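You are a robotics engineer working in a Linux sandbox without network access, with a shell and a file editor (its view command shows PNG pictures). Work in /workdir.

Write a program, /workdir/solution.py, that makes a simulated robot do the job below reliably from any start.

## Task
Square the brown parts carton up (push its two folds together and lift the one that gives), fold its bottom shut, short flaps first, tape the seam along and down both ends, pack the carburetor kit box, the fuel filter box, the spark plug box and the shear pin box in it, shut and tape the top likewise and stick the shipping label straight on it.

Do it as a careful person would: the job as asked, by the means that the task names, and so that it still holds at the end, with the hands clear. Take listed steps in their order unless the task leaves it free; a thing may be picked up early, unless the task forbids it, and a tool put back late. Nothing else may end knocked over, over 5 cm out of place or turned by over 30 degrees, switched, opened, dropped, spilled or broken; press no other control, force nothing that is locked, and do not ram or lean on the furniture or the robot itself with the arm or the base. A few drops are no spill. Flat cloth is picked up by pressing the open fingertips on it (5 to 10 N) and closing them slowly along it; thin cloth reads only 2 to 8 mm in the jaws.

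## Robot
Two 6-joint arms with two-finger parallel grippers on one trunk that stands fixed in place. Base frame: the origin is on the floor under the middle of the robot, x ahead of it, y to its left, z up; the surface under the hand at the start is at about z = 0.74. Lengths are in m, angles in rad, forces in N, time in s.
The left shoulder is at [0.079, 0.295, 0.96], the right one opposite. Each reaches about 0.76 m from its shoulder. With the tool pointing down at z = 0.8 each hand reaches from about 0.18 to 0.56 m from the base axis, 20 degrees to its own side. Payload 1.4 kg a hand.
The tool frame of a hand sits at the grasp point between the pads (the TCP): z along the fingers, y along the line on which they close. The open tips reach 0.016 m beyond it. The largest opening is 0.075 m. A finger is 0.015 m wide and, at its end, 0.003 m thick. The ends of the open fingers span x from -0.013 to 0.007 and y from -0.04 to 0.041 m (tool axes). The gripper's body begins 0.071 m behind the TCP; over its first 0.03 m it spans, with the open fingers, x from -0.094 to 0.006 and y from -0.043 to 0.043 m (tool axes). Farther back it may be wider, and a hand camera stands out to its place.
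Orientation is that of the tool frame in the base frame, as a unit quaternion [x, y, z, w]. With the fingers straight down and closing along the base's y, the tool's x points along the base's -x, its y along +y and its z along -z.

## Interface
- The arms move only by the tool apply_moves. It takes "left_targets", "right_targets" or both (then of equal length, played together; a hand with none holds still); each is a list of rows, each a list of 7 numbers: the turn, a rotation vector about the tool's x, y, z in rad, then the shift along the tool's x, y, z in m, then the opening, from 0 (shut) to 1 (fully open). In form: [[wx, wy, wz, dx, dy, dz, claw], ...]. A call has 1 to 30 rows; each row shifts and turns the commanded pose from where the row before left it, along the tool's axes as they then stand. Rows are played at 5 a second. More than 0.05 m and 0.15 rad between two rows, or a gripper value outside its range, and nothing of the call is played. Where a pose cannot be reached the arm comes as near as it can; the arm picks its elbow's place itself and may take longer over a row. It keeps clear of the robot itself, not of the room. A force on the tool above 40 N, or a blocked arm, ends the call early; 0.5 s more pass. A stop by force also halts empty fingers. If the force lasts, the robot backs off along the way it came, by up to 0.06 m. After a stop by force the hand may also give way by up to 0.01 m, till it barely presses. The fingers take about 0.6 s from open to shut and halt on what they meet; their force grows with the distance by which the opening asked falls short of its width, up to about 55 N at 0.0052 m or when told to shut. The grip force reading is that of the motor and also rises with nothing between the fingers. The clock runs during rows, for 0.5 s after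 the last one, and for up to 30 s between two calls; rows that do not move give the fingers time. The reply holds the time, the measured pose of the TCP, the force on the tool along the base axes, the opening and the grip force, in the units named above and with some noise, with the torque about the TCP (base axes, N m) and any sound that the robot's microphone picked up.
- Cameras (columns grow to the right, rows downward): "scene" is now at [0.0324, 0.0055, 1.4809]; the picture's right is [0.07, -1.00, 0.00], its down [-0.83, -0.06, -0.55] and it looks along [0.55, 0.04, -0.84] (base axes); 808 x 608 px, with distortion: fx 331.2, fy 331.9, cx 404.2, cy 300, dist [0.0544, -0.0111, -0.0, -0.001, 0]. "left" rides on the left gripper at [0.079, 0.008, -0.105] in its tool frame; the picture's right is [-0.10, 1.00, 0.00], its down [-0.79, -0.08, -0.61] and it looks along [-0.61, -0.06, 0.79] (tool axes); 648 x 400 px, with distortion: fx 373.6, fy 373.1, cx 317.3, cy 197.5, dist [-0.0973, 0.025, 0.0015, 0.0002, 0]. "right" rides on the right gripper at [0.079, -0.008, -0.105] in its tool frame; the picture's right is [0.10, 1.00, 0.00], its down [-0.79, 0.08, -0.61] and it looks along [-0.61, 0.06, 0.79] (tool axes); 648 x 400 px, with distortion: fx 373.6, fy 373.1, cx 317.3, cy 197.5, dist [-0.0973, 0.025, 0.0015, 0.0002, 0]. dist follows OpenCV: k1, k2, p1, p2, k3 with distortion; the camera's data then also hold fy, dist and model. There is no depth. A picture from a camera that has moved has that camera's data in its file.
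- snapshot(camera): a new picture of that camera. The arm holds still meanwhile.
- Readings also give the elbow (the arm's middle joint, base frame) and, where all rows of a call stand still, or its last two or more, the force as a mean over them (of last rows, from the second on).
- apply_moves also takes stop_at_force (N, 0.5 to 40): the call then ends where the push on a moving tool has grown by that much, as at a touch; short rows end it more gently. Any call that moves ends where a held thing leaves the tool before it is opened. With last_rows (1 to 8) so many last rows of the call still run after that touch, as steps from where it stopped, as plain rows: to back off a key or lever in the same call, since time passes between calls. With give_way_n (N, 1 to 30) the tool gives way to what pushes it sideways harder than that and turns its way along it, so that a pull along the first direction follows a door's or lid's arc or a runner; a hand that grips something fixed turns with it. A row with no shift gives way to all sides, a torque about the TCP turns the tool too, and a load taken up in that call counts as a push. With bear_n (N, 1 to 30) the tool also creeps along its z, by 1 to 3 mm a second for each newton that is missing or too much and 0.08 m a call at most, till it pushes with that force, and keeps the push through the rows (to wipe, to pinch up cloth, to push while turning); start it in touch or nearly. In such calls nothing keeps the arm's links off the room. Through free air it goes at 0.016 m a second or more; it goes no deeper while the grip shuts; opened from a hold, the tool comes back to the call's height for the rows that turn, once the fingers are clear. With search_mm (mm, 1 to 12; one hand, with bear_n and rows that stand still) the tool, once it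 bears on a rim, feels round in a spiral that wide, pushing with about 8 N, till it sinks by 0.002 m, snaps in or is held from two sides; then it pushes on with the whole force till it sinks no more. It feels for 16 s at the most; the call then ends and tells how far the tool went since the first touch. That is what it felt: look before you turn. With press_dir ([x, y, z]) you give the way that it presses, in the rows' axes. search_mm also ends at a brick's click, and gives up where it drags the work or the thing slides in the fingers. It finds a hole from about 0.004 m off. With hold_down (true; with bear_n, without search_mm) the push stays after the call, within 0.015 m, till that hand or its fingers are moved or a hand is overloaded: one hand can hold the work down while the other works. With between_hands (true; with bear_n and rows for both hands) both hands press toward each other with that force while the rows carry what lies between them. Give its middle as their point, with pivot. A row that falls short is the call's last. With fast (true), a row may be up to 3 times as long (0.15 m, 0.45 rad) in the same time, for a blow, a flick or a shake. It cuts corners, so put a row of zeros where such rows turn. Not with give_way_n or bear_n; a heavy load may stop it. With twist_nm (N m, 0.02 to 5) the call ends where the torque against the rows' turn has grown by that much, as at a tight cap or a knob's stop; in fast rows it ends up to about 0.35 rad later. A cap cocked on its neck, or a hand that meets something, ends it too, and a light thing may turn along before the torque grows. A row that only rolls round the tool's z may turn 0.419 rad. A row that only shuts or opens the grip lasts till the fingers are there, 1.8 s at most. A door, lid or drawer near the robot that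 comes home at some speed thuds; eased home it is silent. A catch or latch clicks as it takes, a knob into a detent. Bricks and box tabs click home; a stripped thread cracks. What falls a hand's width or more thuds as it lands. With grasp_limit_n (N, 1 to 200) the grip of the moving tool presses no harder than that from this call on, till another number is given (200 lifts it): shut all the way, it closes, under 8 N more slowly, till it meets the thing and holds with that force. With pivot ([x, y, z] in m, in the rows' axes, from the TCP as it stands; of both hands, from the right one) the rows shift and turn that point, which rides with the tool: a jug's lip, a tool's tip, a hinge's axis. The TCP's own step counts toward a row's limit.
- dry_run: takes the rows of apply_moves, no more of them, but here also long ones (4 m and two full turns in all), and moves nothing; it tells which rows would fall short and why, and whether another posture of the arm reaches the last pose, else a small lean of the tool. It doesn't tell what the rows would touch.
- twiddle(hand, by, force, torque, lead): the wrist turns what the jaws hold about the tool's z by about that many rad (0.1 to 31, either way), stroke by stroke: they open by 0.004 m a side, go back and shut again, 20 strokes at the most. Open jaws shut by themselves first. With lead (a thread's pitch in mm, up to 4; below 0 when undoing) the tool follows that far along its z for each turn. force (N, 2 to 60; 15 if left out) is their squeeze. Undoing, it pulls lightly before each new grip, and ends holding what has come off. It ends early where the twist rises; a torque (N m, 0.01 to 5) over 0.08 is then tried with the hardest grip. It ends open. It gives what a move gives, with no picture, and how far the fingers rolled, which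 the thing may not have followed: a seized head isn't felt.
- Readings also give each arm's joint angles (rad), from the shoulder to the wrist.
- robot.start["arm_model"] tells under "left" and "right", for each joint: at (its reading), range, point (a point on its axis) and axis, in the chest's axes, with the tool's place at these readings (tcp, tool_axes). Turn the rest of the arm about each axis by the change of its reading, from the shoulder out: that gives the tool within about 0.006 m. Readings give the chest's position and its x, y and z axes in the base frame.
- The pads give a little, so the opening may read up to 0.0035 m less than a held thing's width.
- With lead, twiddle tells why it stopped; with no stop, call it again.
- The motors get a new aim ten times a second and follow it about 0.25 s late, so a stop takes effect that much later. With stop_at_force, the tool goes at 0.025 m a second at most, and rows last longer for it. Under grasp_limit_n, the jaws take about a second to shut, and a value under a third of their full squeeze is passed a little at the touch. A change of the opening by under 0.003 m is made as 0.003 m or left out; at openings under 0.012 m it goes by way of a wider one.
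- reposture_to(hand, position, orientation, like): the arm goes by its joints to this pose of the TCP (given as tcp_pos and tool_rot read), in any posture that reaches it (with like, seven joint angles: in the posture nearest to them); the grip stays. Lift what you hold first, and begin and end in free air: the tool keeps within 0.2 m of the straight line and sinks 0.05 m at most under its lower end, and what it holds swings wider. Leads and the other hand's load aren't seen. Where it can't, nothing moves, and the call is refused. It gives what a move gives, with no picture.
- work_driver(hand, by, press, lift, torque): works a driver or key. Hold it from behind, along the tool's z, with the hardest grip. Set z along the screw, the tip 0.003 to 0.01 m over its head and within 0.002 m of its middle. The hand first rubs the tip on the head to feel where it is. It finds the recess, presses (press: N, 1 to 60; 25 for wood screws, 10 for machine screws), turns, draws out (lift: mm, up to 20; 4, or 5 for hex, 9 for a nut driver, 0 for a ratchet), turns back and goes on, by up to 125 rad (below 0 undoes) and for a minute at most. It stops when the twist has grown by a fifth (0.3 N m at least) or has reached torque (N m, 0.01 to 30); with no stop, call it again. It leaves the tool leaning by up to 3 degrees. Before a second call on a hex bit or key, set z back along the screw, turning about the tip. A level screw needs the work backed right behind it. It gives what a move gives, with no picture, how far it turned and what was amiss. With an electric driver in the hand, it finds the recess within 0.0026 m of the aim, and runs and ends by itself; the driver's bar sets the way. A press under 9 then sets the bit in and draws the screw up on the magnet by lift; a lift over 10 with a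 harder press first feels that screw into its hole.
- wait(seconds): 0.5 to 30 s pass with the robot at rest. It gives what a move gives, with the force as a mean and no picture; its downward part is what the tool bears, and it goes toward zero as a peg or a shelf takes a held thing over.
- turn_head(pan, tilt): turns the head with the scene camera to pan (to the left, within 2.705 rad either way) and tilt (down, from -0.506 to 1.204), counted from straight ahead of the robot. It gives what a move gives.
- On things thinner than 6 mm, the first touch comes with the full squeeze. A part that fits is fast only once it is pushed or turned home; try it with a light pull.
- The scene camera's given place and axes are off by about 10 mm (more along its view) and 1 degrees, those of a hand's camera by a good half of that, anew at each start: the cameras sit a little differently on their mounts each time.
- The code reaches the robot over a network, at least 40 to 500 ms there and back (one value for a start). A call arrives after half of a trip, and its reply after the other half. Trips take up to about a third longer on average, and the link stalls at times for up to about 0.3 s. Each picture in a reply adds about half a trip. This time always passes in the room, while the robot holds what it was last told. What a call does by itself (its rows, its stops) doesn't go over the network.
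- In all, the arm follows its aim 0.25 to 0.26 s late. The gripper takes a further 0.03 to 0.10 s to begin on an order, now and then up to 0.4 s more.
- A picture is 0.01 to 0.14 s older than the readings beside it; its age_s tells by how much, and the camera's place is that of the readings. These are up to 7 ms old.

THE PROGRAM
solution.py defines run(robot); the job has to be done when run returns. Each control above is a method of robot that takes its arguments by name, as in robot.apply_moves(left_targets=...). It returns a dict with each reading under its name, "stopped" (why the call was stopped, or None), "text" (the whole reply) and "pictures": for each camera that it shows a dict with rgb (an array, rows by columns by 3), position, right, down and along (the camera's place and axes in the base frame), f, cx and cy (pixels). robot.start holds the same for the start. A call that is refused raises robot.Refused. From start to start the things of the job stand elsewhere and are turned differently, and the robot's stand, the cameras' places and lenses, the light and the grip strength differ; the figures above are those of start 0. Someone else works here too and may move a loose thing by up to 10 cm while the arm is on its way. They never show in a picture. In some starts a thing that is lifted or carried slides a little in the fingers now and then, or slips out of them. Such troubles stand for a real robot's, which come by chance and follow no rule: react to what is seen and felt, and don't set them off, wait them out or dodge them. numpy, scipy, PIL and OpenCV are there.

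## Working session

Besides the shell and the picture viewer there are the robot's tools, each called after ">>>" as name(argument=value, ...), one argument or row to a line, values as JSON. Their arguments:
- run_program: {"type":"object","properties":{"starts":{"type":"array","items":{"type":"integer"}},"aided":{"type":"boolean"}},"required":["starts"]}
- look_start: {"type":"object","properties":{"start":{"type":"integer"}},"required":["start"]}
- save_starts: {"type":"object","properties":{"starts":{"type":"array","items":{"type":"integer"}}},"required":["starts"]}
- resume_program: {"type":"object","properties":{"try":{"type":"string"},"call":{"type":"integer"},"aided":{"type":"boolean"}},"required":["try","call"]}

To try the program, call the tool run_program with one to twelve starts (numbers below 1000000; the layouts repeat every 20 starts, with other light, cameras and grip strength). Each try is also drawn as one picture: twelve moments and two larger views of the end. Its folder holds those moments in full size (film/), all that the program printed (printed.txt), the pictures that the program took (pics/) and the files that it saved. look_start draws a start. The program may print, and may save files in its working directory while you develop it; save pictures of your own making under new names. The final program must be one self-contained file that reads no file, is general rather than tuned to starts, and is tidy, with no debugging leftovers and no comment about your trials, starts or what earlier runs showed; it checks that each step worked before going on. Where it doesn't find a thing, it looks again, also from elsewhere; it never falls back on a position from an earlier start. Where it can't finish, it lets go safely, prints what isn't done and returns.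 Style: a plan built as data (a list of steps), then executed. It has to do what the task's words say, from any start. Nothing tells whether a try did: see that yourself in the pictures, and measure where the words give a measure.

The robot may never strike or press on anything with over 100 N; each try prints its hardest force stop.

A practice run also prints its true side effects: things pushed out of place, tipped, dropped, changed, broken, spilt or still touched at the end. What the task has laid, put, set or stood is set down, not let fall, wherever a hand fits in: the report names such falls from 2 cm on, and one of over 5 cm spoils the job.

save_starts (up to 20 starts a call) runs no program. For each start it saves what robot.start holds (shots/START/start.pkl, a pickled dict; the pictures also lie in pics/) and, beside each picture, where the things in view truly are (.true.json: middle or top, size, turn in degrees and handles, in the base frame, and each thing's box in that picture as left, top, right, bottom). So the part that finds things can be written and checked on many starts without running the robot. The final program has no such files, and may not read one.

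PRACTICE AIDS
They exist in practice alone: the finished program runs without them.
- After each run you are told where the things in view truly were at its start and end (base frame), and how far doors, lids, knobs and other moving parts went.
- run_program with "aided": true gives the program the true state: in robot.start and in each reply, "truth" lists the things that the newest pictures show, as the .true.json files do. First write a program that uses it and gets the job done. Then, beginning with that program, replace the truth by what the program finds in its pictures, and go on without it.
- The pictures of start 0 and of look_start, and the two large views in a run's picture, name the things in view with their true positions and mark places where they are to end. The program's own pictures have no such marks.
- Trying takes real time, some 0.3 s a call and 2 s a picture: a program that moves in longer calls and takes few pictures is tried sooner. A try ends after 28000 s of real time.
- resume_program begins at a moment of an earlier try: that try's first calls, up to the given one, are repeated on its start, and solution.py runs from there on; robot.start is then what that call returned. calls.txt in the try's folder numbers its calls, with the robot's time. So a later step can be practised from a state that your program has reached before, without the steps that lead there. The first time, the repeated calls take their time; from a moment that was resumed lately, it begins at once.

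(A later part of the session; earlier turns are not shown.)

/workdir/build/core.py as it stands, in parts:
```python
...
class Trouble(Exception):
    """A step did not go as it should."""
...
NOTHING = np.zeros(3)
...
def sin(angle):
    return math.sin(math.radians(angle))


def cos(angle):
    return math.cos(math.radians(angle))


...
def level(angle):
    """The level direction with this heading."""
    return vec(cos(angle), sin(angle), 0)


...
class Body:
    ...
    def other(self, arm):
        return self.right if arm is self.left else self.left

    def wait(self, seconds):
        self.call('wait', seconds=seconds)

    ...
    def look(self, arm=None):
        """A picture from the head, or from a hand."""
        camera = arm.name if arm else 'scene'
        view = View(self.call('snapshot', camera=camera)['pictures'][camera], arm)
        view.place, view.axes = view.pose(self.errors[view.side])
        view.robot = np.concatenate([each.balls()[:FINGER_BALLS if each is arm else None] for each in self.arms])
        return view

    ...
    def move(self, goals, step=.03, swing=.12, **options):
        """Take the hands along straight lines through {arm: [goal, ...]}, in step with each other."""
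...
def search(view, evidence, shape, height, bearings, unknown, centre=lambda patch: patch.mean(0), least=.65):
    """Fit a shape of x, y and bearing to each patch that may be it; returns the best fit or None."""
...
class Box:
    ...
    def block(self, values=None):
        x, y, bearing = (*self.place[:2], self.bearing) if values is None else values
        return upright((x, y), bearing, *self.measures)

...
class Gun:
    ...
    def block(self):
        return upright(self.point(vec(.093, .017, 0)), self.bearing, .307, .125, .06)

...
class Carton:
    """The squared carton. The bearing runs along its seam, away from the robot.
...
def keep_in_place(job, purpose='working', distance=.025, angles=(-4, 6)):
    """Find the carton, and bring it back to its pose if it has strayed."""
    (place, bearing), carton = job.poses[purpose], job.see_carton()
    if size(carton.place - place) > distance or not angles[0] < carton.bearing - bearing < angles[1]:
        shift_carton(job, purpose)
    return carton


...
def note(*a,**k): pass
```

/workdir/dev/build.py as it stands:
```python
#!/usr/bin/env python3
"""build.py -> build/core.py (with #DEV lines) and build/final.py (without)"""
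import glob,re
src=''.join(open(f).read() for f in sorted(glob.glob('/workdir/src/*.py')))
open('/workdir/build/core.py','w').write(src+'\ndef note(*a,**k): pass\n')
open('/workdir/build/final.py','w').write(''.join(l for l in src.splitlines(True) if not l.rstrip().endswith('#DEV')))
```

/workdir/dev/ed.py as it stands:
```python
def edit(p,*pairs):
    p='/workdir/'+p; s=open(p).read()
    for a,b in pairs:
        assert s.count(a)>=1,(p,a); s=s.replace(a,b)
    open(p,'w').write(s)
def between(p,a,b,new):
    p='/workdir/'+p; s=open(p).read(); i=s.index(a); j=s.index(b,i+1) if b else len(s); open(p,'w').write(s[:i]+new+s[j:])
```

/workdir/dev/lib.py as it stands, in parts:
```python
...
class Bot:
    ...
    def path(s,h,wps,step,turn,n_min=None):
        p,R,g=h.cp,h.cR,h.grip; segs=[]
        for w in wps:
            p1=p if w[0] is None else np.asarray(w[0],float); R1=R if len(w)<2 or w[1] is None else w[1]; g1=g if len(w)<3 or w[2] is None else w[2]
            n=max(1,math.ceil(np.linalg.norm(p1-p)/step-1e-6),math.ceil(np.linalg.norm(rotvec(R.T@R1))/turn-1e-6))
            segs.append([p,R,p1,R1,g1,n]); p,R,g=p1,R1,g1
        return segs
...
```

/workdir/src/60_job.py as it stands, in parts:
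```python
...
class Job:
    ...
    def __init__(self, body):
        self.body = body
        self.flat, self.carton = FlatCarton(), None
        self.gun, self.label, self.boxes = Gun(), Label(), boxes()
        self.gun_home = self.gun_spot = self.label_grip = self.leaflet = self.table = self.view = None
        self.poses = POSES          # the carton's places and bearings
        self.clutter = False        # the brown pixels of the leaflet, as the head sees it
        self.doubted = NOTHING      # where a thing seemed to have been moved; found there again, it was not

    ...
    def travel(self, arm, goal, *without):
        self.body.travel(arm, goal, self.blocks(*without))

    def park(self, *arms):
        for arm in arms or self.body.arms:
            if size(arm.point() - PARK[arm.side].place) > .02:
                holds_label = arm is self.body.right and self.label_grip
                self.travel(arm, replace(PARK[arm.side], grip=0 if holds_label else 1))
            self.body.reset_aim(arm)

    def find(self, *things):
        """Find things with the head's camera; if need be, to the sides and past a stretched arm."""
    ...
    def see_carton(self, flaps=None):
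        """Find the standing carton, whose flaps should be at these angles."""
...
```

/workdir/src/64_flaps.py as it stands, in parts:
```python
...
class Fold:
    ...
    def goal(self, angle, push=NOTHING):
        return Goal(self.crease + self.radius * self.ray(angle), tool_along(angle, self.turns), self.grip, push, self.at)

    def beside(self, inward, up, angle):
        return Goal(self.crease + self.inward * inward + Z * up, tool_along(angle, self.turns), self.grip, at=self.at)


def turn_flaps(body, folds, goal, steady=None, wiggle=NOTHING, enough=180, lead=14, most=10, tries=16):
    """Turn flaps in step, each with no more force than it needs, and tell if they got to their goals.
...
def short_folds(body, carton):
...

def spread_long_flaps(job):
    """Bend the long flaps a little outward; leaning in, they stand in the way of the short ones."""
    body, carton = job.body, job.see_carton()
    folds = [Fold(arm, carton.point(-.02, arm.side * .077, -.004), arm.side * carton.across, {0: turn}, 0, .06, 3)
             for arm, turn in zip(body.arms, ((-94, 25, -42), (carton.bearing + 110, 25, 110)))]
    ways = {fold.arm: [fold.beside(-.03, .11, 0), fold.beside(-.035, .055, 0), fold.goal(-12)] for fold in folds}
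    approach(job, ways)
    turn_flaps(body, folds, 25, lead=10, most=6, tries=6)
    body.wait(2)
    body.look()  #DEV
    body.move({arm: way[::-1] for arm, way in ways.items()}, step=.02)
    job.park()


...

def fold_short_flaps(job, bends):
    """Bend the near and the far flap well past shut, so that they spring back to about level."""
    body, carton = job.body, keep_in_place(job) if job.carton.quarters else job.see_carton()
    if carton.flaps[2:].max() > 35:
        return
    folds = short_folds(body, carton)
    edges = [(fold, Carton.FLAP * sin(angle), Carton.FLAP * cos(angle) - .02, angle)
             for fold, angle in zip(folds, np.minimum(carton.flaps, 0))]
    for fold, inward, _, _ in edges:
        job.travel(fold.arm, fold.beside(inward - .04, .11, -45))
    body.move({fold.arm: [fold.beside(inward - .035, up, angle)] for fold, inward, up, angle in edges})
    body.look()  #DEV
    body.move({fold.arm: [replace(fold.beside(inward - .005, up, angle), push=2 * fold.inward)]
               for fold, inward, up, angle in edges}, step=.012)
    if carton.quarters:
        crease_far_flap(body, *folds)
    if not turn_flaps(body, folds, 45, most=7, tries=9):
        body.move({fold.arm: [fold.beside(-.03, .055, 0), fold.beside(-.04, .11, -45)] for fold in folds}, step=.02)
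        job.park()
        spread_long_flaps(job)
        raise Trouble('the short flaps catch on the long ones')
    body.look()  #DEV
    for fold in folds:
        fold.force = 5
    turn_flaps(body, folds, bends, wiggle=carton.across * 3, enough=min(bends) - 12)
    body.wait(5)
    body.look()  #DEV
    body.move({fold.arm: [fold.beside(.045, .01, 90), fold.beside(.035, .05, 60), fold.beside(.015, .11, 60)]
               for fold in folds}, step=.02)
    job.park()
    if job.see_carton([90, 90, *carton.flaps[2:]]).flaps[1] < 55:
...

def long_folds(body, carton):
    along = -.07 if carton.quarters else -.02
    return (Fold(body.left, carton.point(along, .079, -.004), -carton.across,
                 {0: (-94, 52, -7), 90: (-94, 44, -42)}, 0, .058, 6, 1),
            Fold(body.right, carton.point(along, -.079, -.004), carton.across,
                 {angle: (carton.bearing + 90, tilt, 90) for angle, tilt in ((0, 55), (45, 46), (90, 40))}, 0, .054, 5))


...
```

```bash
cd /workdir; cat > /tmp/e1.py <<'EOF'
from ed import *
edit('src/64_flaps.py',
("""def fold_short_flaps(job, bends):""",
'''def has_slid(job):
    """Whether the carton, with its short flaps half shut, has been pushed along: a flap that catches does that."""
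    carton = job.carton
    seen = replace(carton, flaps=np.r_[45, 45, carton.flaps[2:]])
    seen.find(job.body.look(), [job.gun.block()], job.clutter)
    note('slid', (seen.place - carton.place) @ carton.along, seen.flaps)  #DEV
    return abs((seen.place - carton.place) @ carton.along) > .024 and carton.flaps[0] < 60


def fold_short_flaps(job, bends):'''),
("""    if not turn_flaps(body, folds, 45, most=7, tries=9):
""","""    if not turn_flaps(body, folds, 45, most=7, tries=9) or has_slid(job):
"""),
("""        raise Trouble('the short flaps catch on the long ones')
    body.look()  #DEV
""","""        raise Trouble('the short flaps catch on the long ones')
"""))
EOF
dev/py /tmp/e1.py; python3 dev/build.py; cat runs/100_start33/marks.txt | cut -c1-40; awk '/^== 6/{c++} c==1' runs/100_start33/log.txt | cut -c1-200 | head -60
```

```text
ck01_63.pkl 104.9 0.2568 0.4979 1.0465 0
ck02_87.pkl 135.8 0.26 0.4982 1.0484 0.2
ck03_124.pkl 204.1 0.2619 0.4986 1.0503 
ck04_130.pkl 213.0 0.2615 0.4988 1.05 0.
ck05_146.pkl 242.3 0.2589 0.4966 1.0496 
ck06_157.pkl 258.3 0.2587 0.497 1.0499 0
ck06_188.pkl 307.1 0.2587 0.4981 1.0502 
ck06_221.pkl 362.2 0.2577 0.4995 1.0495 
ck07_248.pkl 406.1 0.2572 0.4971 1.0529 
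ck08_284.pkl 462.1 0.2558 0.4954 1.0489 
ck09_299.pkl 485.9 0.2557 0.4964 1.0493 
ck10_325.pkl 533.3 0.2604 0.4979 1.05 0.
ck11_381.pkl 621.1 0.2614 0.4966 1.049 0
ck12_388.pkl 639.5 0.2609 0.4966 1.0486 
ck13_390.pkl 641.3 0.2609 0.4966 1.0486 
ck14_407.pkl 674.3 0.2622 0.4968 1.0473 
ck15_427.pkl 713.8 0.2619 0.4969 1.0457 
ck16_447.pkl 754.2 0.2623 0.4969 1.0461 
ck17_464.pkl 788.1 0.2641 0.4989 1.0504 
ck18_485.pkl 827.7 0.2634 0.4985 1.0494 
ck19_516.pkl 869.5 0.2611 0.4965 1.0494 
ck20_547.pkl 912.7 0.2617 0.4974 1.0494 
ck20_561.pkl 928.2 0.263 0.4975 1.0464 0
ck21_615.pkl 998.1 0.2615 0.4971 1.0503 
ck22_646.pkl 1040.9 0.2616 0.4981 1.0493
ck23_677.pkl 1091.6 0.262 0.499 1.0474 0
ck24_711.pkl 1149.5 0.2627 0.4979 1.0481
ck25_713.pkl 1150.8 0.2627 0.4979 1.0482
ck26_722.pkl 1163.9 0.2627 0.4984 1.0489
ck27_777.pkl 1250.3 0.2648 0.4997 1.0525
ck28_784.pkl 1268.1 0.2643 0.4993 1.0517
ck29_786.pkl 1270.2 0.2642 0.4992 1.0517
ck30_801.pkl 1293.0 0.2633 0.4993 1.0514
ck31_818.pkl 1327.5 0.2624 0.4978 1.0474
ck32_835.pkl 1346.8 0.2625 0.4983 1.0482
ck33_856.pkl 1376.8 0.4716 0.0941 0.907 
ck34_873.pkl 1424.8 0.262 0.499 1.0511 0
== 6 fold the short bottom flaps (call 157, t 258)
#158 look scene | C[432,53,869]y156t90 bbf-24
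    carton [398,-12] -23.3 -1.5 [-0.2,9.0,4.2,-24.5] 99 (err [-3,5] 1 true 0,0,0,-24)
#159 L 260,47,1027 e0,-1,0 o75   | C[401,-17,869]y156t90 bbf-24
#160 R 533,-75,1032 e-1,-3,4 o0   | C[401,-17,869]y156t90 bbf-24 lw90
#161 L 263,45,974 e-2,0,1 o75 R 528,-71,971 e-1,-2,0 o0   | C[401,-17,869]y156t90 bbf-24 lw90
#162 look scene | C[401,-17,869]y156t90 bbf-24 lw90
#163 L 294,31,975 e-10,4,-3 o75 R 506,-59,979 e14,-7,4 o0   | C[390,-14,869]y157t90 bbf-24 lbf4 lw90 rbf8
    felt [-3.1,-8.7] [58,62] ((4 0) (4 0)) [0,0,0]
#164 L 302,29,970 e-23,13,-6 o75 R 489,-55,962 e20,-10,-9 o0   | C[393,-12,869]y159t90 bbf-24 lbf10 lw88 rbf16
    felt [5.9,10.2] [53,45] ((4 -6) (4 -7)) [0,0,0]
#165 L 307,26,967 e-23,11,-4 o75 R 487,-50,962 e31,-12,-4 o0   | C[393,-11,869]y160t90 bbf-24 lbf14 lw86 rbf22
    felt [12.6,15.3] [51,46] ((4 -7) (4 3)) [0,0,0]
#166 L 309,25,964 e-25,11,-4 o75 R 481,-46,962 e31,-11,-4 o0   | C[388,-8,869]y161t90 bbf-24 lbf15 lw86 rbf30
    felt [15.3,22.7] [48,48] ((4 -6) (4 13)) [0,0,0]
#167 L 315,21,964 e-26,11,-5 o75 R 475,-43,963 e32,-10,-2 o0   | C[383,-6,869]y161t90 bbf-24 lbf17 lw84 rbf40
    felt [23.4,29.3] [50,52] ((5 -1) (4 20)) [0,0,0]
#168 L 324,15,956 e-19,5,-7 o75 R 468,-38,962 e31,-7,3 o0   | C[377,-2,869]y162t90 bbf-24 lbf18 lw83 rbf54
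    felt [39.6,37.5] [49,56] ((5 1) (4 23)) [0,0,0]
#169 L 331,12,950 e-13,1,-2 o75 R 463,-36,961 e29,-6,7 o0   | C[373,-1,869]y162t90 bbf-24 lbf18 lw82 rbf62
    felt [49.8,42.3] [50,59] ((5 4) (4 23)) [0,0,0]
#170 look scene | C[373,-1,869]y162t90 bbf-24 lbf18 lw82 rbf62
    felt [49.8,42.3] [50,59] ((5 4) (5 23)) [0,0,0]
#171 L 336,14,939 e-9,1,5 o75 R 454,-37,956 e27,-5,14 o0   | C[365,4,869]y160t90 bbf-30 lbf17 lw81 rbf75
    felt [63.2,51.1] [47,61] ((5 6) (5 19)) [0,0,0]
#172 L 337,15,937 e-7,-1,19 o75 R 457,-40,943 e28,-6,14 o0   | C[365,4,869]y159t90 bbf-31 lbf14 lw81 rbf76
    felt [65.0,60.1] [47,50] ((5 10) (5 13)) [0,0,0]
#173 L 346,31,929 e0,13,14 o75 R 451,-47,925 e23,-12,6 o0   | C[365,16,869]y150t90 bbf-31 lbf10 lw85 rbf81
    felt [76.0,81.4] [46,46] ((6 15) (5 18)) [0,0,0]
#174 L 347,24,913 e4,3,12 o75 R 440,-39,904 e10,-2,9 o0   | C[347,24,869]y150t90 bbf-31 lbf6 lw87 rbf73
    felt [95.5,103.1] [48,61] ((6 22) (5 25)) [0,0,0]
#175 L 333,28,884 e5,-1,9 o75 R 446,-48,866 e-1,-2,-4 o0   | C[324,44,869]y157t90 bbf-31 lbf6 lw87 rbf55
    felt [134.0,136.0] [48,72] ((6 25) (5 19)) [0,0,0]
#176 L 291,49,849 e-1,1,1 o75 R 488,-59,860 e-1,-2,-3 o0   | C[316,48,869]y157t90 bbf-31 lw87 rbf44
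    felt [191.1,172.9] [70,58] ((6 25) (5 2)) [0,0,0]
#177 wait   | C[316,48,869]y157t90 bbf-31 lw87 rbf44
#178 look scene | C[316,48,869]y157t90 bbf-31 lbf6 lw87 rbf44
#179 L 311,26,1022 e0,0,-5 o75 R 483,-47,1026 e-1,1,-2 o0   | C[316,48,869]y157t90 bbf-31 lbf6 lw87 rbf44
#180 L 259,501,1030 e-1,0,1 o75   | C[316,48,869]y157t90 bbf-31 lbf6 lw87 rbf44
#181 R 263,-499,1030 e3,0,1 o75   | C[348,117,869]y157t90 rbf44
#182 look scene | C[348,117,869]y157t90 rbf44
    carton [312,51] -22.4 -3.3 [34.4,13.5,4.2,-31.7] 98 (err [-3,4] 1 true 44,6,0,-31)
  print: Trying to fold the short bottom flaps: the far flap is not creased.
TROUBLE 6 Trouble('the far flap is not creased')
  @ fold_short_flaps:1688 < carry_out:2604
#183 look scene | C[348,117,869]y157t90 rbf44
#184 L 258,500,1110 e-1,-1,0 o75   | C[348,117,869]y157t90
#185 R 263,-500,1109 e0,0,-1 o75   | C[348,117,869]y157t90
#186 L 259,501,1031 e-1,1,1 o75   | C[348,117,869]y157t90 rbf44
#187 R 261,-500,1031 e1,0,1 o75   | C[348,117,869]y157t90 rbf44
#188 wait   | C[348,117,869]y157t90 rbf44
```

```bash
cd /workdir; cat > solution.py <<'EOF'
import sys; sys.path.insert(0,'/workdir/dev'); import harness
def run(robot): harness.run(robot,stop=8)
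EOF
ls runs/100_start33 | head -5; ls -d /workdir/*/ ; ls runs/100_start33/*.txt
```

```text
calls.txt
ck00_0.pkl
ck01_63.pkl
ck02_87.pkl
ck03_124.pkl
/workdir/__pycache__/
/workdir/build/
/workdir/dev/
/workdir/keep/
/workdir/pics/
/workdir/runs/
/workdir/shots/
/workdir/src/
/workdir/start0/
runs/100_start33/calls.txt
runs/100_start33/log.txt
runs/100_start33/marks.txt
runs/100_start33/printed.txt
```

>>> resume_program(
  try="100_start33",
  call=157,
  aided=true,
)

```text
start 33: the program ran to its end; ended at 368 s after 72 calls; force stops 0; side effects: none; picture: runs/101_start33/film.png
truly, at the start (base frame, m): brown parts carton middle [0.38, 0.065, 0.742], turned -90.0 degrees; carburetor kit box middle [0.384, 0.374, 0.757], turned -177.0 degrees; brown parts carton inside top [0.333, 0.065, 0.818], turned -90.0 degrees; fuel filter box middle [0.339, 0.259, 0.761], turned -61.0 degrees; spark plug box middle [0.286, 0.465, 0.753], turned 158.0 degrees; shear pin box middle [0.547, 0.32, 0.755], turned -17.0 degrees; shipping label middle [0.55, -0.255, 0.815], turned -90.0 degrees; brown parts carton back bottom flap middle [0.289, -0.085, 0.751], turned to 0.0 degrees (shut 90.0, open 0.0); brown parts carton front bottom flap middle [0.289, 0.065, 0.742], turned to 0.0 degrees (shut 90.0, open 0.0); brown parts carton back wall middle [0.38, -0.085, 0.751], turned to 178.0 degrees (shut 90.0, open 0.0); brown parts carton left bottom flap middle [0.293, 0.095, 0.748], turned to 0.0 degrees (shut 90.0, open 0.0); brown parts carton left wall middle [0.38, 0.095, 0.748], turned to 2.0 degrees (shut 90.0, open 0.0); brown parts carton back top flap middle [0.471, -0.085, 0.751], turned to 0.0 degrees (shut 90.0, open 0.0); brown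 parts carton front top flap middle [0.471, 0.065, 0.742], turned to 0.0 degrees (shut 90.0, open 0.0); brown parts carton left top flap middle [0.467, 0.095, 0.748], turned to 0.0 degrees (shut 90.0, open 0.0); label feeder middle [0.576, -0.255, 0.777], turned -90.0 degrees
truly, at the end (base frame, m): brown parts carton middle [0.42, 0.049, 0.869], turned 158.0 degrees; carburetor kit box middle [0.384, 0.374, 0.757], turned -177.0 degrees; fuel filter box middle [0.496, 0.468, 0.761], turned -30.0 degrees; spark plug box middle [0.286, 0.465, 0.753], turned 158.0 degrees; shear pin box middle [0.547, 0.32, 0.755], turned -17.0 degrees; shipping label middle [0.55, -0.255, 0.815], turned -90.0 degrees; red tape gun middle [0.389, -0.391, 0.769], turned 2.0 degrees
truly, parts that move: brown parts carton back bottom flap turns from 90 (shut) to 0 (open) degrees: 0 at the start, -54.5 to 90.3 on the way, 53.3 at the end; brown parts carton front bottom flap turns from 90 (shut) to 0 (open) degrees: 0 at the start, -5.3 to 90.3 on the way, 53.1 at the end; brown parts carton back wall turns from 90 (shut) to 0 (open) degrees: 178 at the start, 45 to 178 on the way, 92.6 at the end; brown parts carton left bottom flap turns from 90 (shut) to 0 (open) degrees: 0 at the start, 0 to 152 on the way, 91 at the end; brown parts carton left wall turns from 90 (shut) to 0 (open) degrees: 2 at the start, 2 to 135 on the way, 87.4 at the end; brown parts carton back top flap turns from 90 (shut) to 0 (open) degrees: 0 at the start, -1.4 to 11.3 on the way, 1.5 at the end; brown parts carton front top flap turns from 90 (shut) to 0 (open) degrees: 0 at the start, -3.5 to 1.4 on the way, -0.2 at the end; brown parts carton left top flap turns from 90 (shut) to 0 (open) degrees: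 0 at the start, 0 to 0 on the way, -0 at the end
```

```bash
cd /workdir; cut -c1-180 runs/101_start33/log.txt | grep -v GAP | head -50
```

```text
resumed /workdir/runs/100_start33/ck06_157.pkl 157 ['0,0,0', '0,0,0'] | C[432,53,869]y156t90 bbf-24
== 6 fold the short bottom flaps (call 157, t 258)
#158 look scene | C[432,53,869]y156t90 bbf-24
    carton [397,-12] -23.2 -1.1 [1.1,8.4,3.8,-24.5] 99 (err [-4,5] 1 true 0,0,0,-24)
#159 L 259,47,1027 e0,-1,-1 o75   | C[401,-17,869]y156t90 bbf-24
#160 R 534,-73,1031 e0,-3,3 o0   | C[401,-17,869]y156t90 bbf-24 lw90
#161 L 261,46,974 e-3,1,0 o75 R 528,-70,963 e-1,-1,-8 o0   | C[401,-17,869]y156t90 bbf-24 lw90
#162 look scene | C[401,-17,869]y156t90 bbf-24 lw90
#163 L 293,32,975 e-10,6,-3 o75 R 504,-58,968 e13,-7,-5 o0   | C[390,-12,869]y156t90 bbf-24 lbf4 lw88 rbf8
    felt [-3.9,-8.5] [57,51] ((4 0) (4 0)) [0,0,0]
#164 L 302,29,971 e-23,13,-6 o75 R 490,-50,969 e21,-10,-8 o0   | C[393,-12,869]y162t90 bbf-24 lbf10 lw85 rbf14
    felt [5.9,9.0] [54,52] ((4 -5) (4 4)) [0,0,0]
#165 L 304,28,966 e-25,13,-6 o75 R 484,-47,968 e29,-10,-1 o0   | C[394,-12,869]y162t90 bbf-24 lbf18 lw84 rbf18
    felt [9.4,16.2] [49,52] ((4 -7) (4 7)) [0,0,0]
#166 L 311,25,965 e-26,14,-8 o75 R 478,-44,966 e29,-9,1 o0   | C[394,-12,869]y162t90 bbf-24 lbf25 lw84 rbf26
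    felt [18.5,24.4] [50,53] ((5 -4) (4 10)) [0,0,0]
#167 L 317,22,961 e-23,11,-5 o75 R 473,-42,963 e31,-9,4 o0   | C[393,-12,869]y162t90 bbf-24 lbf31 lw84 rbf32
    felt [27.3,30.7] [49,52] ((5 -2) (4 12)) [0,0,0]
#168 L 325,18,954 e-18,7,-5 o75 R 468,-40,961 e30,-8,7 o0   | C[393,-12,869]y162t90 bbf-24 lbf37 lw84 rbf44
    felt [40.8,37.1] [48,54] ((5 1) (4 15)) [0,0,0]
#169 L 329,16,951 e-15,5,-3 o75 R 466,-38,959 e29,-7,8 o0   | C[393,-12,869]y162t90 bbf-24 fbf-2 lbf39 lw84 rbf49
    felt [47.5,40.1] [49,55] ((5 5) (4 16)) [0,0,0]
#170 L 329,16,951 e-15,6,-3 o75 R 460,-37,959 e29,-6,10 o0   | C[393,-12,869]y162t90 bbf-24 fbf-3 lbf44 lw84 rbf49
    felt [47.5,45.2] [49,58] ((5 8) (5 17)) [0,0,0]
#171 look scene | C[393,-12,869]y162t90 bbf-24 fbf-3 lbf44 lw84 rbf49
    slid -9m [44.2,47.9,8.1,-24.5]
    felt [47.5,45.2] [49,58] ((5 8) (5 17)) [0,0,0]
#172 L 336,13,941 e-12,3,0 o75 R 449,-34,956 e22,-2,19 o0   | C[394,-12,869]y162t90 bbf-24 fbf-4 lbf53 lw84 rbf62
    felt [61.2,53.7] [49,64] ((5 11) (5 14)) [0,0,0]
#173 L 340,12,929 e-6,-1,7 o75 R 447,-31,954 e16,3,28 o0   | C[394,-11,869]y162t90 bbf-25 fbf-5 lbf56 lw84 rbf78
    felt [76.3,56.5] [49,65] ((5 14) (5 4)) [0,0,0]
#174 L 347,13,921 e3,-4,11 o75 R 439,-36,929 e5,4,15 o0   | C[396,-15,869]y159t90 bbf-26 lbf80 lw87 rbf90
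    felt [86.1,79.1] [54,62] ((5 18) (6 -6)) [0,0,0]
#175 L 348,14,906 e13,-9,18 o75 R 446,-40,906 e-5,5,16 o0   | C[396,-15,869]y159t90 bbf-26 lbf104 lw88 rbf107
    felt [101.7,102.3] [56,54] ((5 16) (6 -13)) [0,0,0]
#176 L 341,16,894 e17,-13,21 o75 R 459,-46,880 e-9,6,7 o0   | C[396,-15,869]y159t90 bbf-26 lbf137 lw88 rbf125
    felt [116.7,134.4] [53,53] ((5 12) (6 -12)) [0,0,0]
#177 L 331,20,880 e21,-16,20 o75 R 468,-49,872 e-28,9,6 o0   | C[397,-15,869]y159t90 bbf-26 lbf152 lw88 rbf146
    felt [135.9,147.7] [52,54] ((5 11) (6 -10)) [0,0,0]
#178 L 330,20,879 e30,-22,25 o75 R 468,-49,871 e-30,9,3 o0   | C[397,-15,869]y159t90 bbf-26 lbf152 lw88 rbf147
    felt [137.4,148.1] [52,55] ((5 11) (6 -9)) [0,0,0]
#179 wait   | C[397,-15,869]y159t90 bbf-26 lbf152 lw88 rbf147
#180 look scene | C[397,-15,869]y159t90 bbf-26 lbf152 lw88 rbf147
#181 L 310,27,1022 e0,1,-6 o75 R 482,-46,1026 e-1,2,-1 o0   | C[395,-13,869]y159t90 bbf-26 lbf91 lw88 rbf88
#182 L 259,501,1029 e0,0,0 o75   | C[395,-13,869]y159t90 bbf-26 lbf91 lw88 rbf88
#183 R 262,-500,1031 e2,0,1 o75   | C[425,58,869]y159t90 bbf-26
#184 look scene | C[425,58,869]y159t90 bbf-26
    carton [390,-6] -20.4 -3.7 [97.1,98.1,2.2,-26.3] 97 (err [-5,7] 1 true 88,91,-1,-26)
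#185 wait   | C[425,58,869]y159t90 bbf-26
== 7 fold the long bottom flaps (call 185, t 304)
```

```bash
cd /workdir; cat > solution.py <<'EOF'
import sys; sys.path.insert(0,'/workdir/dev'); import harness as H
def run(robot):
    C=H.C; real=C.has_slid; n=[0]
    def fake(job):
        n[0]+=1; return real(job) or n[0]==1
    C.has_slid=fake
    H.run(robot,stop=8)
EOF
```

```text
(no output)
```

>>> resume_program(
  try="100_start33",
  call=157,
  aided=true,
)

```text
start 33: the program ran to its end; ended at 461 s after 116 calls; force stops 0; side effects: none; picture: runs/102_start33/film.png
truly, at the start (base frame, m): brown parts carton middle [0.38, 0.065, 0.742], turned -90.0 degrees; carburetor kit box middle [0.384, 0.374, 0.757], turned -177.0 degrees; brown parts carton inside top [0.333, 0.065, 0.818], turned -90.0 degrees; fuel filter box middle [0.339, 0.259, 0.761], turned -61.0 degrees; spark plug box middle [0.286, 0.465, 0.753], turned 158.0 degrees; shear pin box middle [0.547, 0.32, 0.755], turned -17.0 degrees; shipping label middle [0.55, -0.255, 0.815], turned -90.0 degrees; brown parts carton back bottom flap middle [0.289, -0.085, 0.751], turned to 0.0 degrees (shut 90.0, open 0.0); brown parts carton front bottom flap middle [0.289, 0.065, 0.742], turned to 0.0 degrees (shut 90.0, open 0.0); brown parts carton back wall middle [0.38, -0.085, 0.751], turned to 178.0 degrees (shut 90.0, open 0.0); brown parts carton left bottom flap middle [0.293, 0.095, 0.748], turned to 0.0 degrees (shut 90.0, open 0.0); brown parts carton left wall middle [0.38, 0.095, 0.748], turned to 2.0 degrees (shut 90.0, open 0.0); brown parts carton back top flap middle [0.471, -0.085, 0.751], turned to 0.0 degrees (shut 90.0, open 0.0); brown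 parts carton front top flap middle [0.471, 0.065, 0.742], turned to 0.0 degrees (shut 90.0, open 0.0); brown parts carton left top flap middle [0.467, 0.095, 0.748], turned to 0.0 degrees (shut 90.0, open 0.0); label feeder middle [0.576, -0.255, 0.777], turned -90.0 degrees
truly, at the end (base frame, m): carburetor kit box middle [0.384, 0.374, 0.757], turned -177.0 degrees; fuel filter box middle [0.496, 0.468, 0.761], turned -30.0 degrees; shear pin box middle [0.547, 0.32, 0.755], turned -17.0 degrees; shipping label middle [0.55, -0.255, 0.815], turned -90.0 degrees; red tape gun middle [0.389, -0.391, 0.769], turned 2.0 degrees
truly, parts that move: brown parts carton back bottom flap turns from 90 (shut) to 0 (open) degrees: 0 at the start, -59.3 to 0 on the way, -29.3 at the end; brown parts carton front bottom flap turns from 90 (shut) to 0 (open) degrees: 0 at the start, -10.1 to 0 on the way, -1.4 at the end; brown parts carton back wall turns from 90 (shut) to 0 (open) degrees: 178 at the start, 85.3 to 178 on the way, 86.9 at the end; brown parts carton left bottom flap turns from 90 (shut) to 0 (open) degrees: 0 at the start, 0 to 73.3 on the way, 39.4 at the end; brown parts carton left wall turns from 90 (shut) to 0 (open) degrees: 2 at the start, 2 to 94.7 on the way, 93.1 at the end; brown parts carton back top flap turns from 90 (shut) to 0 (open) degrees: 0 at the start, -1 to 0.8 on the way, -0.2 at the end; brown parts carton front top flap turns from 90 (shut) to 0 (open) degrees: 0 at the start, 0 to 4.7 on the way, 1.1 at the end; brown parts carton left top flap turns from 90 (shut) to 0 (open) degrees: 0 at the start, 0 to 0 on the way, 0 at the end
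```

```bash
cd /workdir; cut -c1-180 runs/102_start33/log.txt | awk '/slid/{c++} c>=1' | head -70; tail -1 runs/102_start33/log.txt
```

```text
    slid -14m [40.5,47.7,8.6,-24.0]
#172 L 259,48,1027 e-1,0,0 o75 R 533,-69,1021 e-1,2,-6 o0   | C[388,-11,869]y164t90 bbf-24 lbf17 lw82 rbf25
#173 L 257,501,1031 e-2,1,1 o75   | C[388,-11,869]y164t90 bbf-24 lbf17 lw82 rbf25
#174 R 262,-500,1032 e2,-1,1 o75   | C[420,59,869]y164t90 bbf-24
#175 look scene | C[420,59,869]y164t90 bbf-24
    carton [385,-5] -15.6 -9.1 [16.4,25.1,1.8,-24.4] 99 (err [-4,6] 0 true 25,17,-1,-24)
#176 L 377,49,1035 e-1,2,2 o0   | C[388,-11,869]y164t90 bbf-24 lbf17 lw82 rbf25
#177 R 353,-48,1032 e0,-3,0 o0   | C[388,-11,869]y164t90 bbf-24 lbf17 lw82 rbf25
#178 L 378,45,983 e1,4,6 o0 R 354,-42,982 e-1,-2,5 o0   | C[388,-11,869]y164t90 bbf-24 lbf17 lw82 rbf25
#179 L 383,62,979 e1,-1,-1 o0 R 351,-61,977 e2,1,-3 o0   | C[389,-9,870]y164t89 bbf-24 lbf17 lw82 rbf25
    felt [-13.4,-13.8] [59,57] ((3 0) (3 0)) [0,0,0]
#180 L 388,79,978 e-1,-6,-2 o0 R 341,-77,979 e2,4,0 o0   | C[390,0,874]y163t86 bbf-34 fbf-2 lbf17 lw82 rbf25
    felt [4.8,4.2] [56,57] ((3 1) (3 3)) [0,0,0]
#181 L 392,91,978 e-2,-12,1 o0 R 339,-92,979 e5,7,3 o0   | C[392,3,874]y160t86 bbf-48 fbf-7 lbf17 lw85 rbf25
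    felt [17.0,18.8] [59,60] ((3 5) (3 5)) [0,0,0]
#182 L 395,100,976 e-3,-14,5 o0 R 337,-103,974 e6,8,5 o0   | C[395,8,874]y161t86 bbf-59 fbf-10 ftf5 lbf17 lw86 rbf25
    felt [26.4,30.8] [61,61] ((3 6) (3 5)) [0,0,0]
#183 wait   | C[398,19,881]y161t79 bbf-34 ftf2 lbf17 lw85 rbf25
#184 look scene | C[398,19,881]y161t79 bbf-34 ftf2 lbf17 lw85 rbf25
#185 L 375,45,1034 e-3,-1,1 o0 R 352,-46,1033 e-1,-1,1 o0   | C[398,17,869]y159t90 bbf-29 lbf17 lw85 rbf25
#186 L 259,499,1030 e0,-1,1 o75   | C[398,17,869]y159t90 bbf-29 lbf17 lw85 rbf25
#187 R 261,-500,1031 e1,0,1 o74   | C[431,87,869]y159t90
  print: Trying to fold the short bottom flaps: the short flaps catch on the long ones.
TROUBLE 6 Trouble('the short flaps catch on the long ones')
  @ fold_short_flaps:1690 < carry_out:2616
#188 look scene | C[431,87,869]y159t90
#189 L 258,498,1110 e-1,0,-1 o75   | C[431,87,869]y159t90
#190 R 261,-500,1112 e0,-1,1 o74   | C[431,87,869]y159t90
#191 L 258,501,1031 e-1,1,1 o75   | C[431,87,869]y159t90
#192 R 262,-501,1030 e1,-1,0 o74   | C[431,87,869]y159t90
#193 wait   | C[431,87,869]y159t90
== 6 fold the short bottom flaps (call 193, t 320)
#194 look scene | C[431,87,869]y159t90
    carton [393,23] -20.1 -5.9 [18.8,25.2,2.8,-29.9] 99 (err [-5,5] 1 true 25,17,-1,-29)
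#195 L 252,76,1029 e-1,1,1 o75   | C[398,17,869]y159t90 bbf-29 lbf17 lw85 rbf25
#196 R 535,-30,1031 e2,-1,4 o0   | C[398,17,869]y159t90 bbf-29 lbf17 lw85 rbf25
#197 L 256,73,973 e-2,1,1 o75 R 524,-27,970 e-3,-1,-2 o0   | C[398,17,869]y159t90 bbf-29 lbf17 lw85 rbf25
#198 look scene | bbf-29 lbf17 lw85 rbf25
#199 L 294,58,977 e-5,3,0 o75 R 495,-15,978 e7,-4,3 o0   | bbf-29 lbf17 lw85 rbf25
    felt [3.2,0.3] [60,60] ((4 0) (4 0)) [0,0,0]
#200 L 310,52,969 e-14,7,-4 o75 R 467,-9,959 e10,-7,-7 o0   | bbf-29 lbf23 lw86 rbf41
    felt [22.6,34.9] [55,50] ((4 -8) (4 -5)) [0,0,0]
#201 L 321,47,963 e-9,1,5 o75 R 460,-5,952 e22,-4,9 o0   | bbf-29 lbf33 lw86 rbf49
    felt [36.2,47.0] [56,50] ((4 -11) (4 0)) [0,0,0]
#202 L 327,43,954 e-1,-6,8 o75 R 459,-4,953 e22,-4,9 o0   | bbf-29 lbf33 lw86 rbf58
    felt [48.2,47.3] [54,51] ((4 -16) (4 4)) [0,0,0]
#203 look scene | bbf-29 lbf33 lw86 rbf58
    slid -23m [45.8,42.0,7.5,-30.1]
    felt [48.2,47.3] [54,51] ((5 -16) (5 4)) [0,0,0]
#204 L 323,49,931 e-3,-4,5 o75 R 447,0,945 e21,-3,15 o0   | bbf-29 lbf32 lw87 rbf81
    felt [68.8,61.1] [37,57] ((5 -18) (5 8)) [0,0,0]
#205 L 324,51,929 e-4,-2,22 o75 R 455,-5,928 e25,-5,14 o0   | bbf-29 lbf23 lw86 rbf83
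    felt [72.4,76.1] [36,42] ((5 -2) (5 6)) [0,0,0]
#206 L 333,48,909 e0,-3,5 o75 R 426,0,903 e0,0,4 o0   | bbf-29 lbf17 lw87 rbf46
    felt [100.9,101.8] [45,71] ((6 14) (5 19)) [0,0,0]
#207 L 318,61,875 e4,-2,6 o75 R 455,-13,869 e0,-2,-4 o0   | bbf-29 lbf17 lw87 rbf46
    felt [148.7,141.8] [49,62] ((6 21) (5 2)) [0,0,0]
#208 wait   | bbf-29 lbf17 lw87 rbf46
#209 look scene | C[311,75,869]y156t90 bbf-29 lbf17 lw87 rbf46
#210 L 305,55,1023 e0,0,-5 o75 R 477,-10,1026 e-4,1,-2 o0   | C[311,75,869]y156t90 bbf-29 lbf17 lw87 rbf46
#211 L 258,500,1030 e-1,0,0 o75   | C[311,75,869]y156t90 bbf-29 lbf17 lw87 rbf46
#212 R 261,-501,1032 e2,-1,3 o75   | C[346,143,869]y156t90 rbf46
#213 look scene | C[346,143,869]y156t90 rbf46
    carton [305,78] -23.9 -3.2 [38.8,23.9,2.8,-29.8] 98 (err [-6,3] 0 true 46,17,-1,-29)
  print: Trying to fold the short bottom flaps: the far flap is not creased.
TROUBLE 6 Trouble('the far flap is not creased')
  @ fold_short_flaps:1700 < carry_out:2616
#214 look scene | C[346,143,869]y156t90 rbf46
#215 L 258,499,1110 e-1,-1,-1 o75   | C[346,143,869]y156t90 rbf46
#216 R 262,-502,1112 e0,-1,0 o75   | C[346,143,869]y156t90 rbf46
END FAIL 6 t 461 real 212
```

```bash
cd /workdir; cat > dev/shear.py <<'EOF'
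import sys,glob,re
for r in sys.argv[1].split(','):
  for d in sorted(glob.glob(f'/workdir/runs/{r}_*'),key=lambda s:int(s.rsplit('start')[1])):
    on=False
    for l in list(open(d+'/log.txt'))+['== end']:
        if l.startswith('=='):
            if on: print(d.split('/')[-1][:12].ljust(12),name,first,' '.join(out[:17]))
            on='fold the short' in l and (len(sys.argv)<3 or sys.argv[2] in l); out=[]; name=l.split()[5][:3] if on else ''; first=''
        elif on and l.startswith('    carton') and not first: first=l.split()[3]
        elif on and l.startswith('#') and ' L ' in l and ' R ' in l:
            m=re.search(r'lw(\d+)',l); f=re.search(r'\b(?:lbf|rtf)(-?\d+)',l)
            out.append((str(int(m.group(1))-90) if m else '.')+'@'+(f.group(1) if f else '0'))
EOF
python3 dev/shear.py 097,100 bottom; python3 dev/shear.py 097,100 top
```

```text
097_start3   bot -1.7 -1@0 -1@3 -1@14 -1@21 -2@27 -2@38 -2@49 -1@64 -1@80 -1@96 -1@126 -2@147 -2@152 -2@152 -2@91
097_start4   bot -2.2 -2@0 -2@3 -1@13 -2@19 -2@27 -2@40 -2@48 -2@63 -2@80 -1@97 -1@127 -1@144 -1@150 -1@151 -1@90
097_start8   bot -5.5 -5@0 -4@3 -2@13 -3@20 -3@25 -3@30 -3@40 -4@52 -4@62 -3@70 -3@89 -3@104 -3@133 -2@150 -2@151 -4@152 -3@98
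097_start10  bot -30m 0@0 0@3 0@12 -1@15 -1@22 -1@28 -1@43 -1@62 -1@81 -1@98 -1@133 -1@151 -1@90
097_start12  bot -3.5 -3@0 -2@3 -3@13 -4@17 -4@24 -4@35 -4@39 -4@39 -5@52 -4@62 -3@82 -3@102 -3@133 -2@151 -2@152 -2@152 -2@92
097_start15  bot -1.9 -4@0 -4@3 -2@13 -3@19 -3@26 -3@34 -3@47 -3@46 -3@58 -3@69 -2@82 -2@95 -2@123 -2@146 -2@148 -3@96
097_start19  bot -3.9 -4@0 -4@3 -4@13 -4@19 -4@26 -5@34 -5@42 -5@51 -5@59 -3@73 -3@90 -3@114 -2@142 -2@149 -2@150 -2@90
100_start20  bot -531m -1@0 -1@2 -2@13 -2@16 -2@21 -2@28 -2@42 -2@46 -2@66 -2@83 -2@100 -2@130 -2@144 -2@148 -2@149 -4@151 -3@97
100_start21  bot -1.3 -2@0 -2@3 -1@12 -2@15 -2@20 -2@25 -2@32 -2@44 -2@58 -2@71 -2@86 -2@105 -2@136 -2@147 -3@147 -3@95
100_start22  bot -2.1 -2@0 -2@3 -2@12 -3@18 -3@26 -4@38 -4@49 -4@59 -4@68 -2@85 -2@103 -2@134 -2@148 -2@149 -2@149 -2@90
100_start25  bot -477m -1@0 0@4 -1@13 -1@19 -1@27 -2@42 -2@56 -2@72 -2@89 -2@119 -2@146 -1@149 -1@89
100_start27  bot -2.1 -1@0 -1@3 2@12 1@18 1@24 1@33 1@46 1@61 0@78 0@97 0@127 0@146 1@149 2@150 -1@151 0@91
100_start29  bot -3.8 -4@0 -4@0 -4@12 -4@18 -4@25 -4@36 -4@40 -4@51 -4@60 -4@64 -1@85 -2@109 -2@142 -2@152 -2@90
100_start31  bot -594m -1@0 -1@3 0@13 0@21 0@31 0@47 -1@50 -1@68 -1@85 0@106 0@133 0@142 0@151 0@152 0@91
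100_start33  bot -1.5 0@0 0@4 -2@10 -4@14 -4@15 -6@17 -7@18 -8@18 -9@17 -9@14 -5@10 -3@6 -3@6 -3@0 -3@6
100_start33  bot -3.5 -3@6 -3@6 1@9 3@14 3@16 2@15 2@15 2@14 2@13 2@7 2@8 3@9 3@10 3@11 2@9 1@9 0@6
100_start33  bot -1.5 0@6 1@7 2@15 2@19 2@27 2@38 2@42 2@43 2@52 2@67 2@83 2@101 2@116 2@134 2@148 2@88
100_start34  bot -365m 0@0 0@3 0@13 0@19 -1@25 -2@28 -2@36 -2@47 -2@63 -2@78 -2@92 -2@126 -1@150 0@153 0@92
100_start36  bot -3.2 -4@0 -3@3 -3@13 -3@19 -3@26 -3@35 -3@46 -2@56 -2@69 -2@84 -2@102 -2@130 -2@148 -2@149 -3@93
100_start37  bot -4.0 -4@0 -3@3 -3@13 -3@20 -3@26 -4@39 -4@48 -4@59 -4@67 -2@88 -2@106 -2@133 -3@152 -3@153 -3@99
100_start38  bot -958m 0@0 0@4 0@14 -1@21 -1@29 -1@43 -2@55 -2@69 -2@84 1@104 1@128 1@141 1@151 1@152 -1@90
097_start3   top 2.2 -2@90 -2@90 -2@90 -2@90 -2@90 -2@90 -2@90 -2@90 -2@90 -2@54 -2@90 -2@78 -2@90 -2@102 -2@116 -2@90 -2@90
097_start4   top 2.0 -2@90 -2@90 -2@90 -2@90 -2@90 -2@90 -2@90 -2@90 -2@90 -2@90 -2@51 -2@90 -2@90 -2@90 -2@90 -2@114 -2@90
097_start8   top 1.8 -3@90 -3@90 -3@90 -2@90 -2@90 -2@90 -2@90 -2@90 -2@90 -3@90 -3@90 -3@56 -3@90 -3@90 -3@90 -3@90 -3@103
097_start10  top 2.2 -2@90 -2@90 -2@90 -2@90 -2@90 -2@90 -2@90 -2@90 -2@90 -2@56 -2@90 -2@90 -2@96 -2@115 -2@90 -2@90 -2@90
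097_start12  top 1.3 -2@90 -2@90 -2@90 -2@90 -2@90 -2@90 -2@90 -2@90 -2@90 -2@90 -2@90 -2@47 -2@90 -2@90 -2@90 -2@90 -2@90
097_start19  top 1.8 -2@90 -2@90 -2@90 -2@90 -2@90 -2@90 -2@90 -2@90 -2@90 -2@90 -2@90 -2@90 -2@90 -2@90 -2@92 -2@90 -2@90
100_start20  top 2.6 -2@90 -2@90 -2@90 -2@90 -2@90 -2@90 -2@90 -2@90 -2@90 -2@90 -2@51 -2@90 -2@90 -2@90 -2@90 -2@90 -2@90
100_start21  top 2.0 -2@90 -2@90 -2@90 -2@90 -2@90 -2@90 -2@90 -2@90 -2@90 -2@90 -2@90 -2@90 -2@90 -2@90 -2@90 -2@90 -2@90
100_start22  top 2.0 -2@90 -2@90 -2@90 -2@90 -2@90 -2@90 -2@90 -2@90 -2@90 -2@51 -2@90 -2@90 -2@90 -2@103 -2@90 -2@90 -2@90
100_start25  top 2.2 -3@90 -3@90 -3@90 -2@90 -2@90 -2@90 -2@90 -2@90 -3@90 -3@34 -3@55 -3@90 -3@90 -3@90 -3@90 -3@90 -3@90
100_start27  top 1.6 -3@90 -3@90 -3@90 -2@90 -2@90 -2@90 -2@90 -2@90 -3@90 -3@90 -3@90 -3@90 -3@90 -3@90 -3@90 -3@90 -3@90
100_start29  top 2.0 -2@90 -2@90 -2@90 -2@90 -2@90 -2@90 -2@90 -2@90 -2@90 -2@27 -2@48 -2@90 -2@90 -2@90 -2@90 -2@90 -2@90
100_start33  top 3m 0@90 0@90 0@90 0@90 0@90 0@90 0@90 0@90 0@90 0@90 0@50 0@90 0@90 0@89 0@90 0@90 0@90
100_start34  top 2.0 -2@90 -2@90 -2@90 -2@90 -2@90 -2@90 -2@90 -2@90 -2@90 -2@90 -2@49 -2@90 -2@90 -2@90 -2@90 -2@90 -2@90
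100_start37  top 2.8 -2@90 -2@90 -2@90 -2@90 -2@90 -2@90 -2@90 -2@90 -2@90 -2@57 -2@90 -2@90 -2@95 -2@104 -2@90 -2@90 -2@90
100_start38  top 1.9 -2@90 -2@90 -2@90 -2@90 -2@90 -2@90 -2@90 -2@90 -2@90 -2@90 -2@53 -2@90 -2@90 -2@90 -2@92 -2@104 -2@90
```

```bash
cd /workdir; cat > /tmp/e1.py <<'EOF'
from ed import *
between('src/64_flaps.py','def spread_long_flaps(job):','def long_folds(body, carton):','''def crease_alone(body, fold, other, angle):
    """Bend one short flap while the other hand backs up the opposite wall."""
    backing, force = other.beside(0, .004, -20), fold.force
    body.move({other.arm: [other.beside(-.012, .015, -20), backing],
               fold.arm: [fold.goal(-10), fold.goal(0, 2 * fold.inward)]}, step=.012)
    bent = turn_flaps(body, [fold], angle, backing, most=8, tries=12)
    body.look()  #DEV
    body.move({other.arm: [backing, backing, other.beside(-.02, .02, -20), other.goal(-20)],
               fold.arm: [fold.goal(angle / 2), fold.goal(0)]}, step=.012)
    fold.force, fold.outward = force, 0
    return bent


def has_slid(job):
    """Whether the stiffer short flap has pushed the carton along, instead of turning half shut like the other."""
    carton = job.carton
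    seen = replace(carton, flaps=np.r_[45, 45, carton.flaps[2:]])
    seen.find(job.body.look(), [job.gun.block()], job.clutter)
    note('slid', (seen.place - carton.place) @ carton.along, seen.flaps)  #DEV
    return abs((seen.place - carton.place) @ carton.along) > .02


def fold_short_flaps(job, bends):
    """Bend the near and the far flap well past shut, so that they spring back to about level."""
    body, carton = job.body, keep_in_place(job) if job.carton.quarters else job.see_carton()
    if carton.flaps[2:].max() > 35:
        return
    folds = near, far = short_folds(body, carton)
    edges = [(fold, Carton.FLAP * sin(angle), Carton.FLAP * cos(angle) - .02, angle)
             for fold, angle in zip(folds, np.minimum(carton.flaps, 0))]
    for fold, inward, _, _ in edges:
        job.travel(fold.arm, fold.beside(inward - .04, .11, -45))
    body.move({fold.arm: [fold.beside(inward - .035, up, angle)] for fold, inward, up, angle in edges})
    body.look()  #DEV
    body.move({fold.arm: [replace(fold.beside(inward - .005, up, angle), push=2 * fold.inward)]
               for fold, inward, up, angle in edges}, step=.012)
    one_by_one, job.flaps_begun = job.flaps_begun, True
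    if one_by_one:
        crease_alone(body, far, near, 85)
        crease_alone(body, near, far, 85)
    elif carton.quarters:
        crease_alone(body, far, near, 55)
    if not turn_flaps(body, folds, 45, most=7, tries=9) or not one_by_one and has_slid(job):
        body.move({fold.arm: [fold.beside(-.03, .055, 0), fold.beside(-.04, .11, -45)] for fold in folds}, step=.02)
        raise Trouble('the short flaps do not give')
    for fold in folds:
        fold.force = 5
    turn_flaps(body, folds, bends, wiggle=carton.across * 3, enough=min(bends) - 12)
    body.wait(5)
    body.look()  #DEV
    body.move({fold.arm: [fold.beside(.045, .01, 90), fold.beside(.035, .05, 60), fold.beside(.015, .11, 60)]
               for fold in folds}, step=.02)
    job.park()
    if job.see_carton([90, 90, *carton.flaps[2:]]).flaps[1] < 55:
        raise Trouble('the far flap is not creased')
    job.flaps_begun = False


''')
edit('src/60_job.py',("        self.doubted = NOTHING","        self.flaps_begun = False    # after a failed attempt, the short flaps are creased one by one\n        self.doubted = NOTHING"))
EOF
cp src/64_flaps.py /tmp/64_before.py; dev/py /tmp/e1.py; python3 dev/build.py; sed -n '/^def between/,/^$/p' dev/ed.py; cat > solution.py <<'EOF'
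import sys; sys.path.insert(0,'/workdir/dev'); import harness as H
def run(robot):
    C=H.C; real=C.has_slid; n=[0]
    def fake(job):
        n[0]+=1; return real(job) or n[0]==1
    C.has_slid=fake
    H.run(robot,stop=7)
EOF
```

```text
def between(p,a,b,new):
    p='/workdir/'+p; s=open(p).read(); i=s.index(a); j=s.index(b,i+1) if b else len(s); open(p,'w').write(s[:i]+new+s[j:])
```

>>> resume_program(
  try="100_start33",
  call=157,
  aided=true,
)

```text
start 33: the program ran to its end; ended at 354 s after 58 calls; force stops 0; side effects: none; picture: runs/103_start33/film.png
truly, at the start (base frame, m): brown parts carton middle [0.38, 0.065, 0.742], turned -90.0 degrees; carburetor kit box middle [0.384, 0.374, 0.757], turned -177.0 degrees; brown parts carton inside top [0.333, 0.065, 0.818], turned -90.0 degrees; fuel filter box middle [0.339, 0.259, 0.761], turned -61.0 degrees; spark plug box middle [0.286, 0.465, 0.753], turned 158.0 degrees; shear pin box middle [0.547, 0.32, 0.755], turned -17.0 degrees; shipping label middle [0.55, -0.255, 0.815], turned -90.0 degrees; brown parts carton back bottom flap middle [0.289, -0.085, 0.751], turned to 0.0 degrees (shut 90.0, open 0.0); brown parts carton front bottom flap middle [0.289, 0.065, 0.742], turned to 0.0 degrees (shut 90.0, open 0.0); brown parts carton back wall middle [0.38, -0.085, 0.751], turned to 178.0 degrees (shut 90.0, open 0.0); brown parts carton left bottom flap middle [0.293, 0.095, 0.748], turned to 0.0 degrees (shut 90.0, open 0.0); brown parts carton left wall middle [0.38, 0.095, 0.748], turned to 2.0 degrees (shut 90.0, open 0.0); brown parts carton back top flap middle [0.471, -0.085, 0.751], turned to 0.0 degrees (shut 90.0, open 0.0); brown parts carton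 front top flap middle [0.471, 0.065, 0.742], turned to 0.0 degrees (shut 90.0, open 0.0); brown parts carton left top flap middle [0.467, 0.095, 0.748], turned to 0.0 degrees (shut 90.0, open 0.0); label feeder middle [0.576, -0.255, 0.777], turned -90.0 degrees
truly, at the end (base frame, m): carburetor kit box middle [0.384, 0.374, 0.757], turned -177.0 degrees; fuel filter box middle [0.496, 0.468, 0.761], turned -30.0 degrees; shear pin box middle [0.547, 0.32, 0.755], turned -17.0 degrees; shipping label middle [0.55, -0.255, 0.815], turned -90.0 degrees; red tape gun middle [0.389, -0.391, 0.769], turned 2.0 degrees
truly, parts that move: brown parts carton back bottom flap turns from 90 (shut) to 0 (open) degrees: 0 at the start, -23.9 to 0 on the way, -23.9 at the end; brown parts carton front bottom flap turns from 90 (shut) to 0 (open) degrees: 0 at the start, -1.3 to 0 on the way, -1.3 at the end; brown parts carton back wall turns from 90 (shut) to 0 (open) degrees: 178 at the start, 90.4 to 178 on the way, 91.8 at the end; brown parts carton left bottom flap turns from 90 (shut) to 0 (open) degrees: 0 at the start, 0 to 153.1 on the way, 91.6 at the end; brown parts carton left wall turns from 90 (shut) to 0 (open) degrees: 2 at the start, 2 to 89.6 on the way, 88.2 at the end; brown parts carton back top flap turns from 90 (shut) to 0 (open) degrees: 0 at the start, -0.2 to 0.2 on the way, -0.2 at the end; brown parts carton front top flap turns from 90 (shut) to 0 (open) degrees: 0 at the start, 0 to 1 on the way, 1 at the end; brown parts carton left top flap turns from 90 (shut) to 0 (open) degrees: 0 at the start, 0 to 0 on the way, -0 at the end
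```

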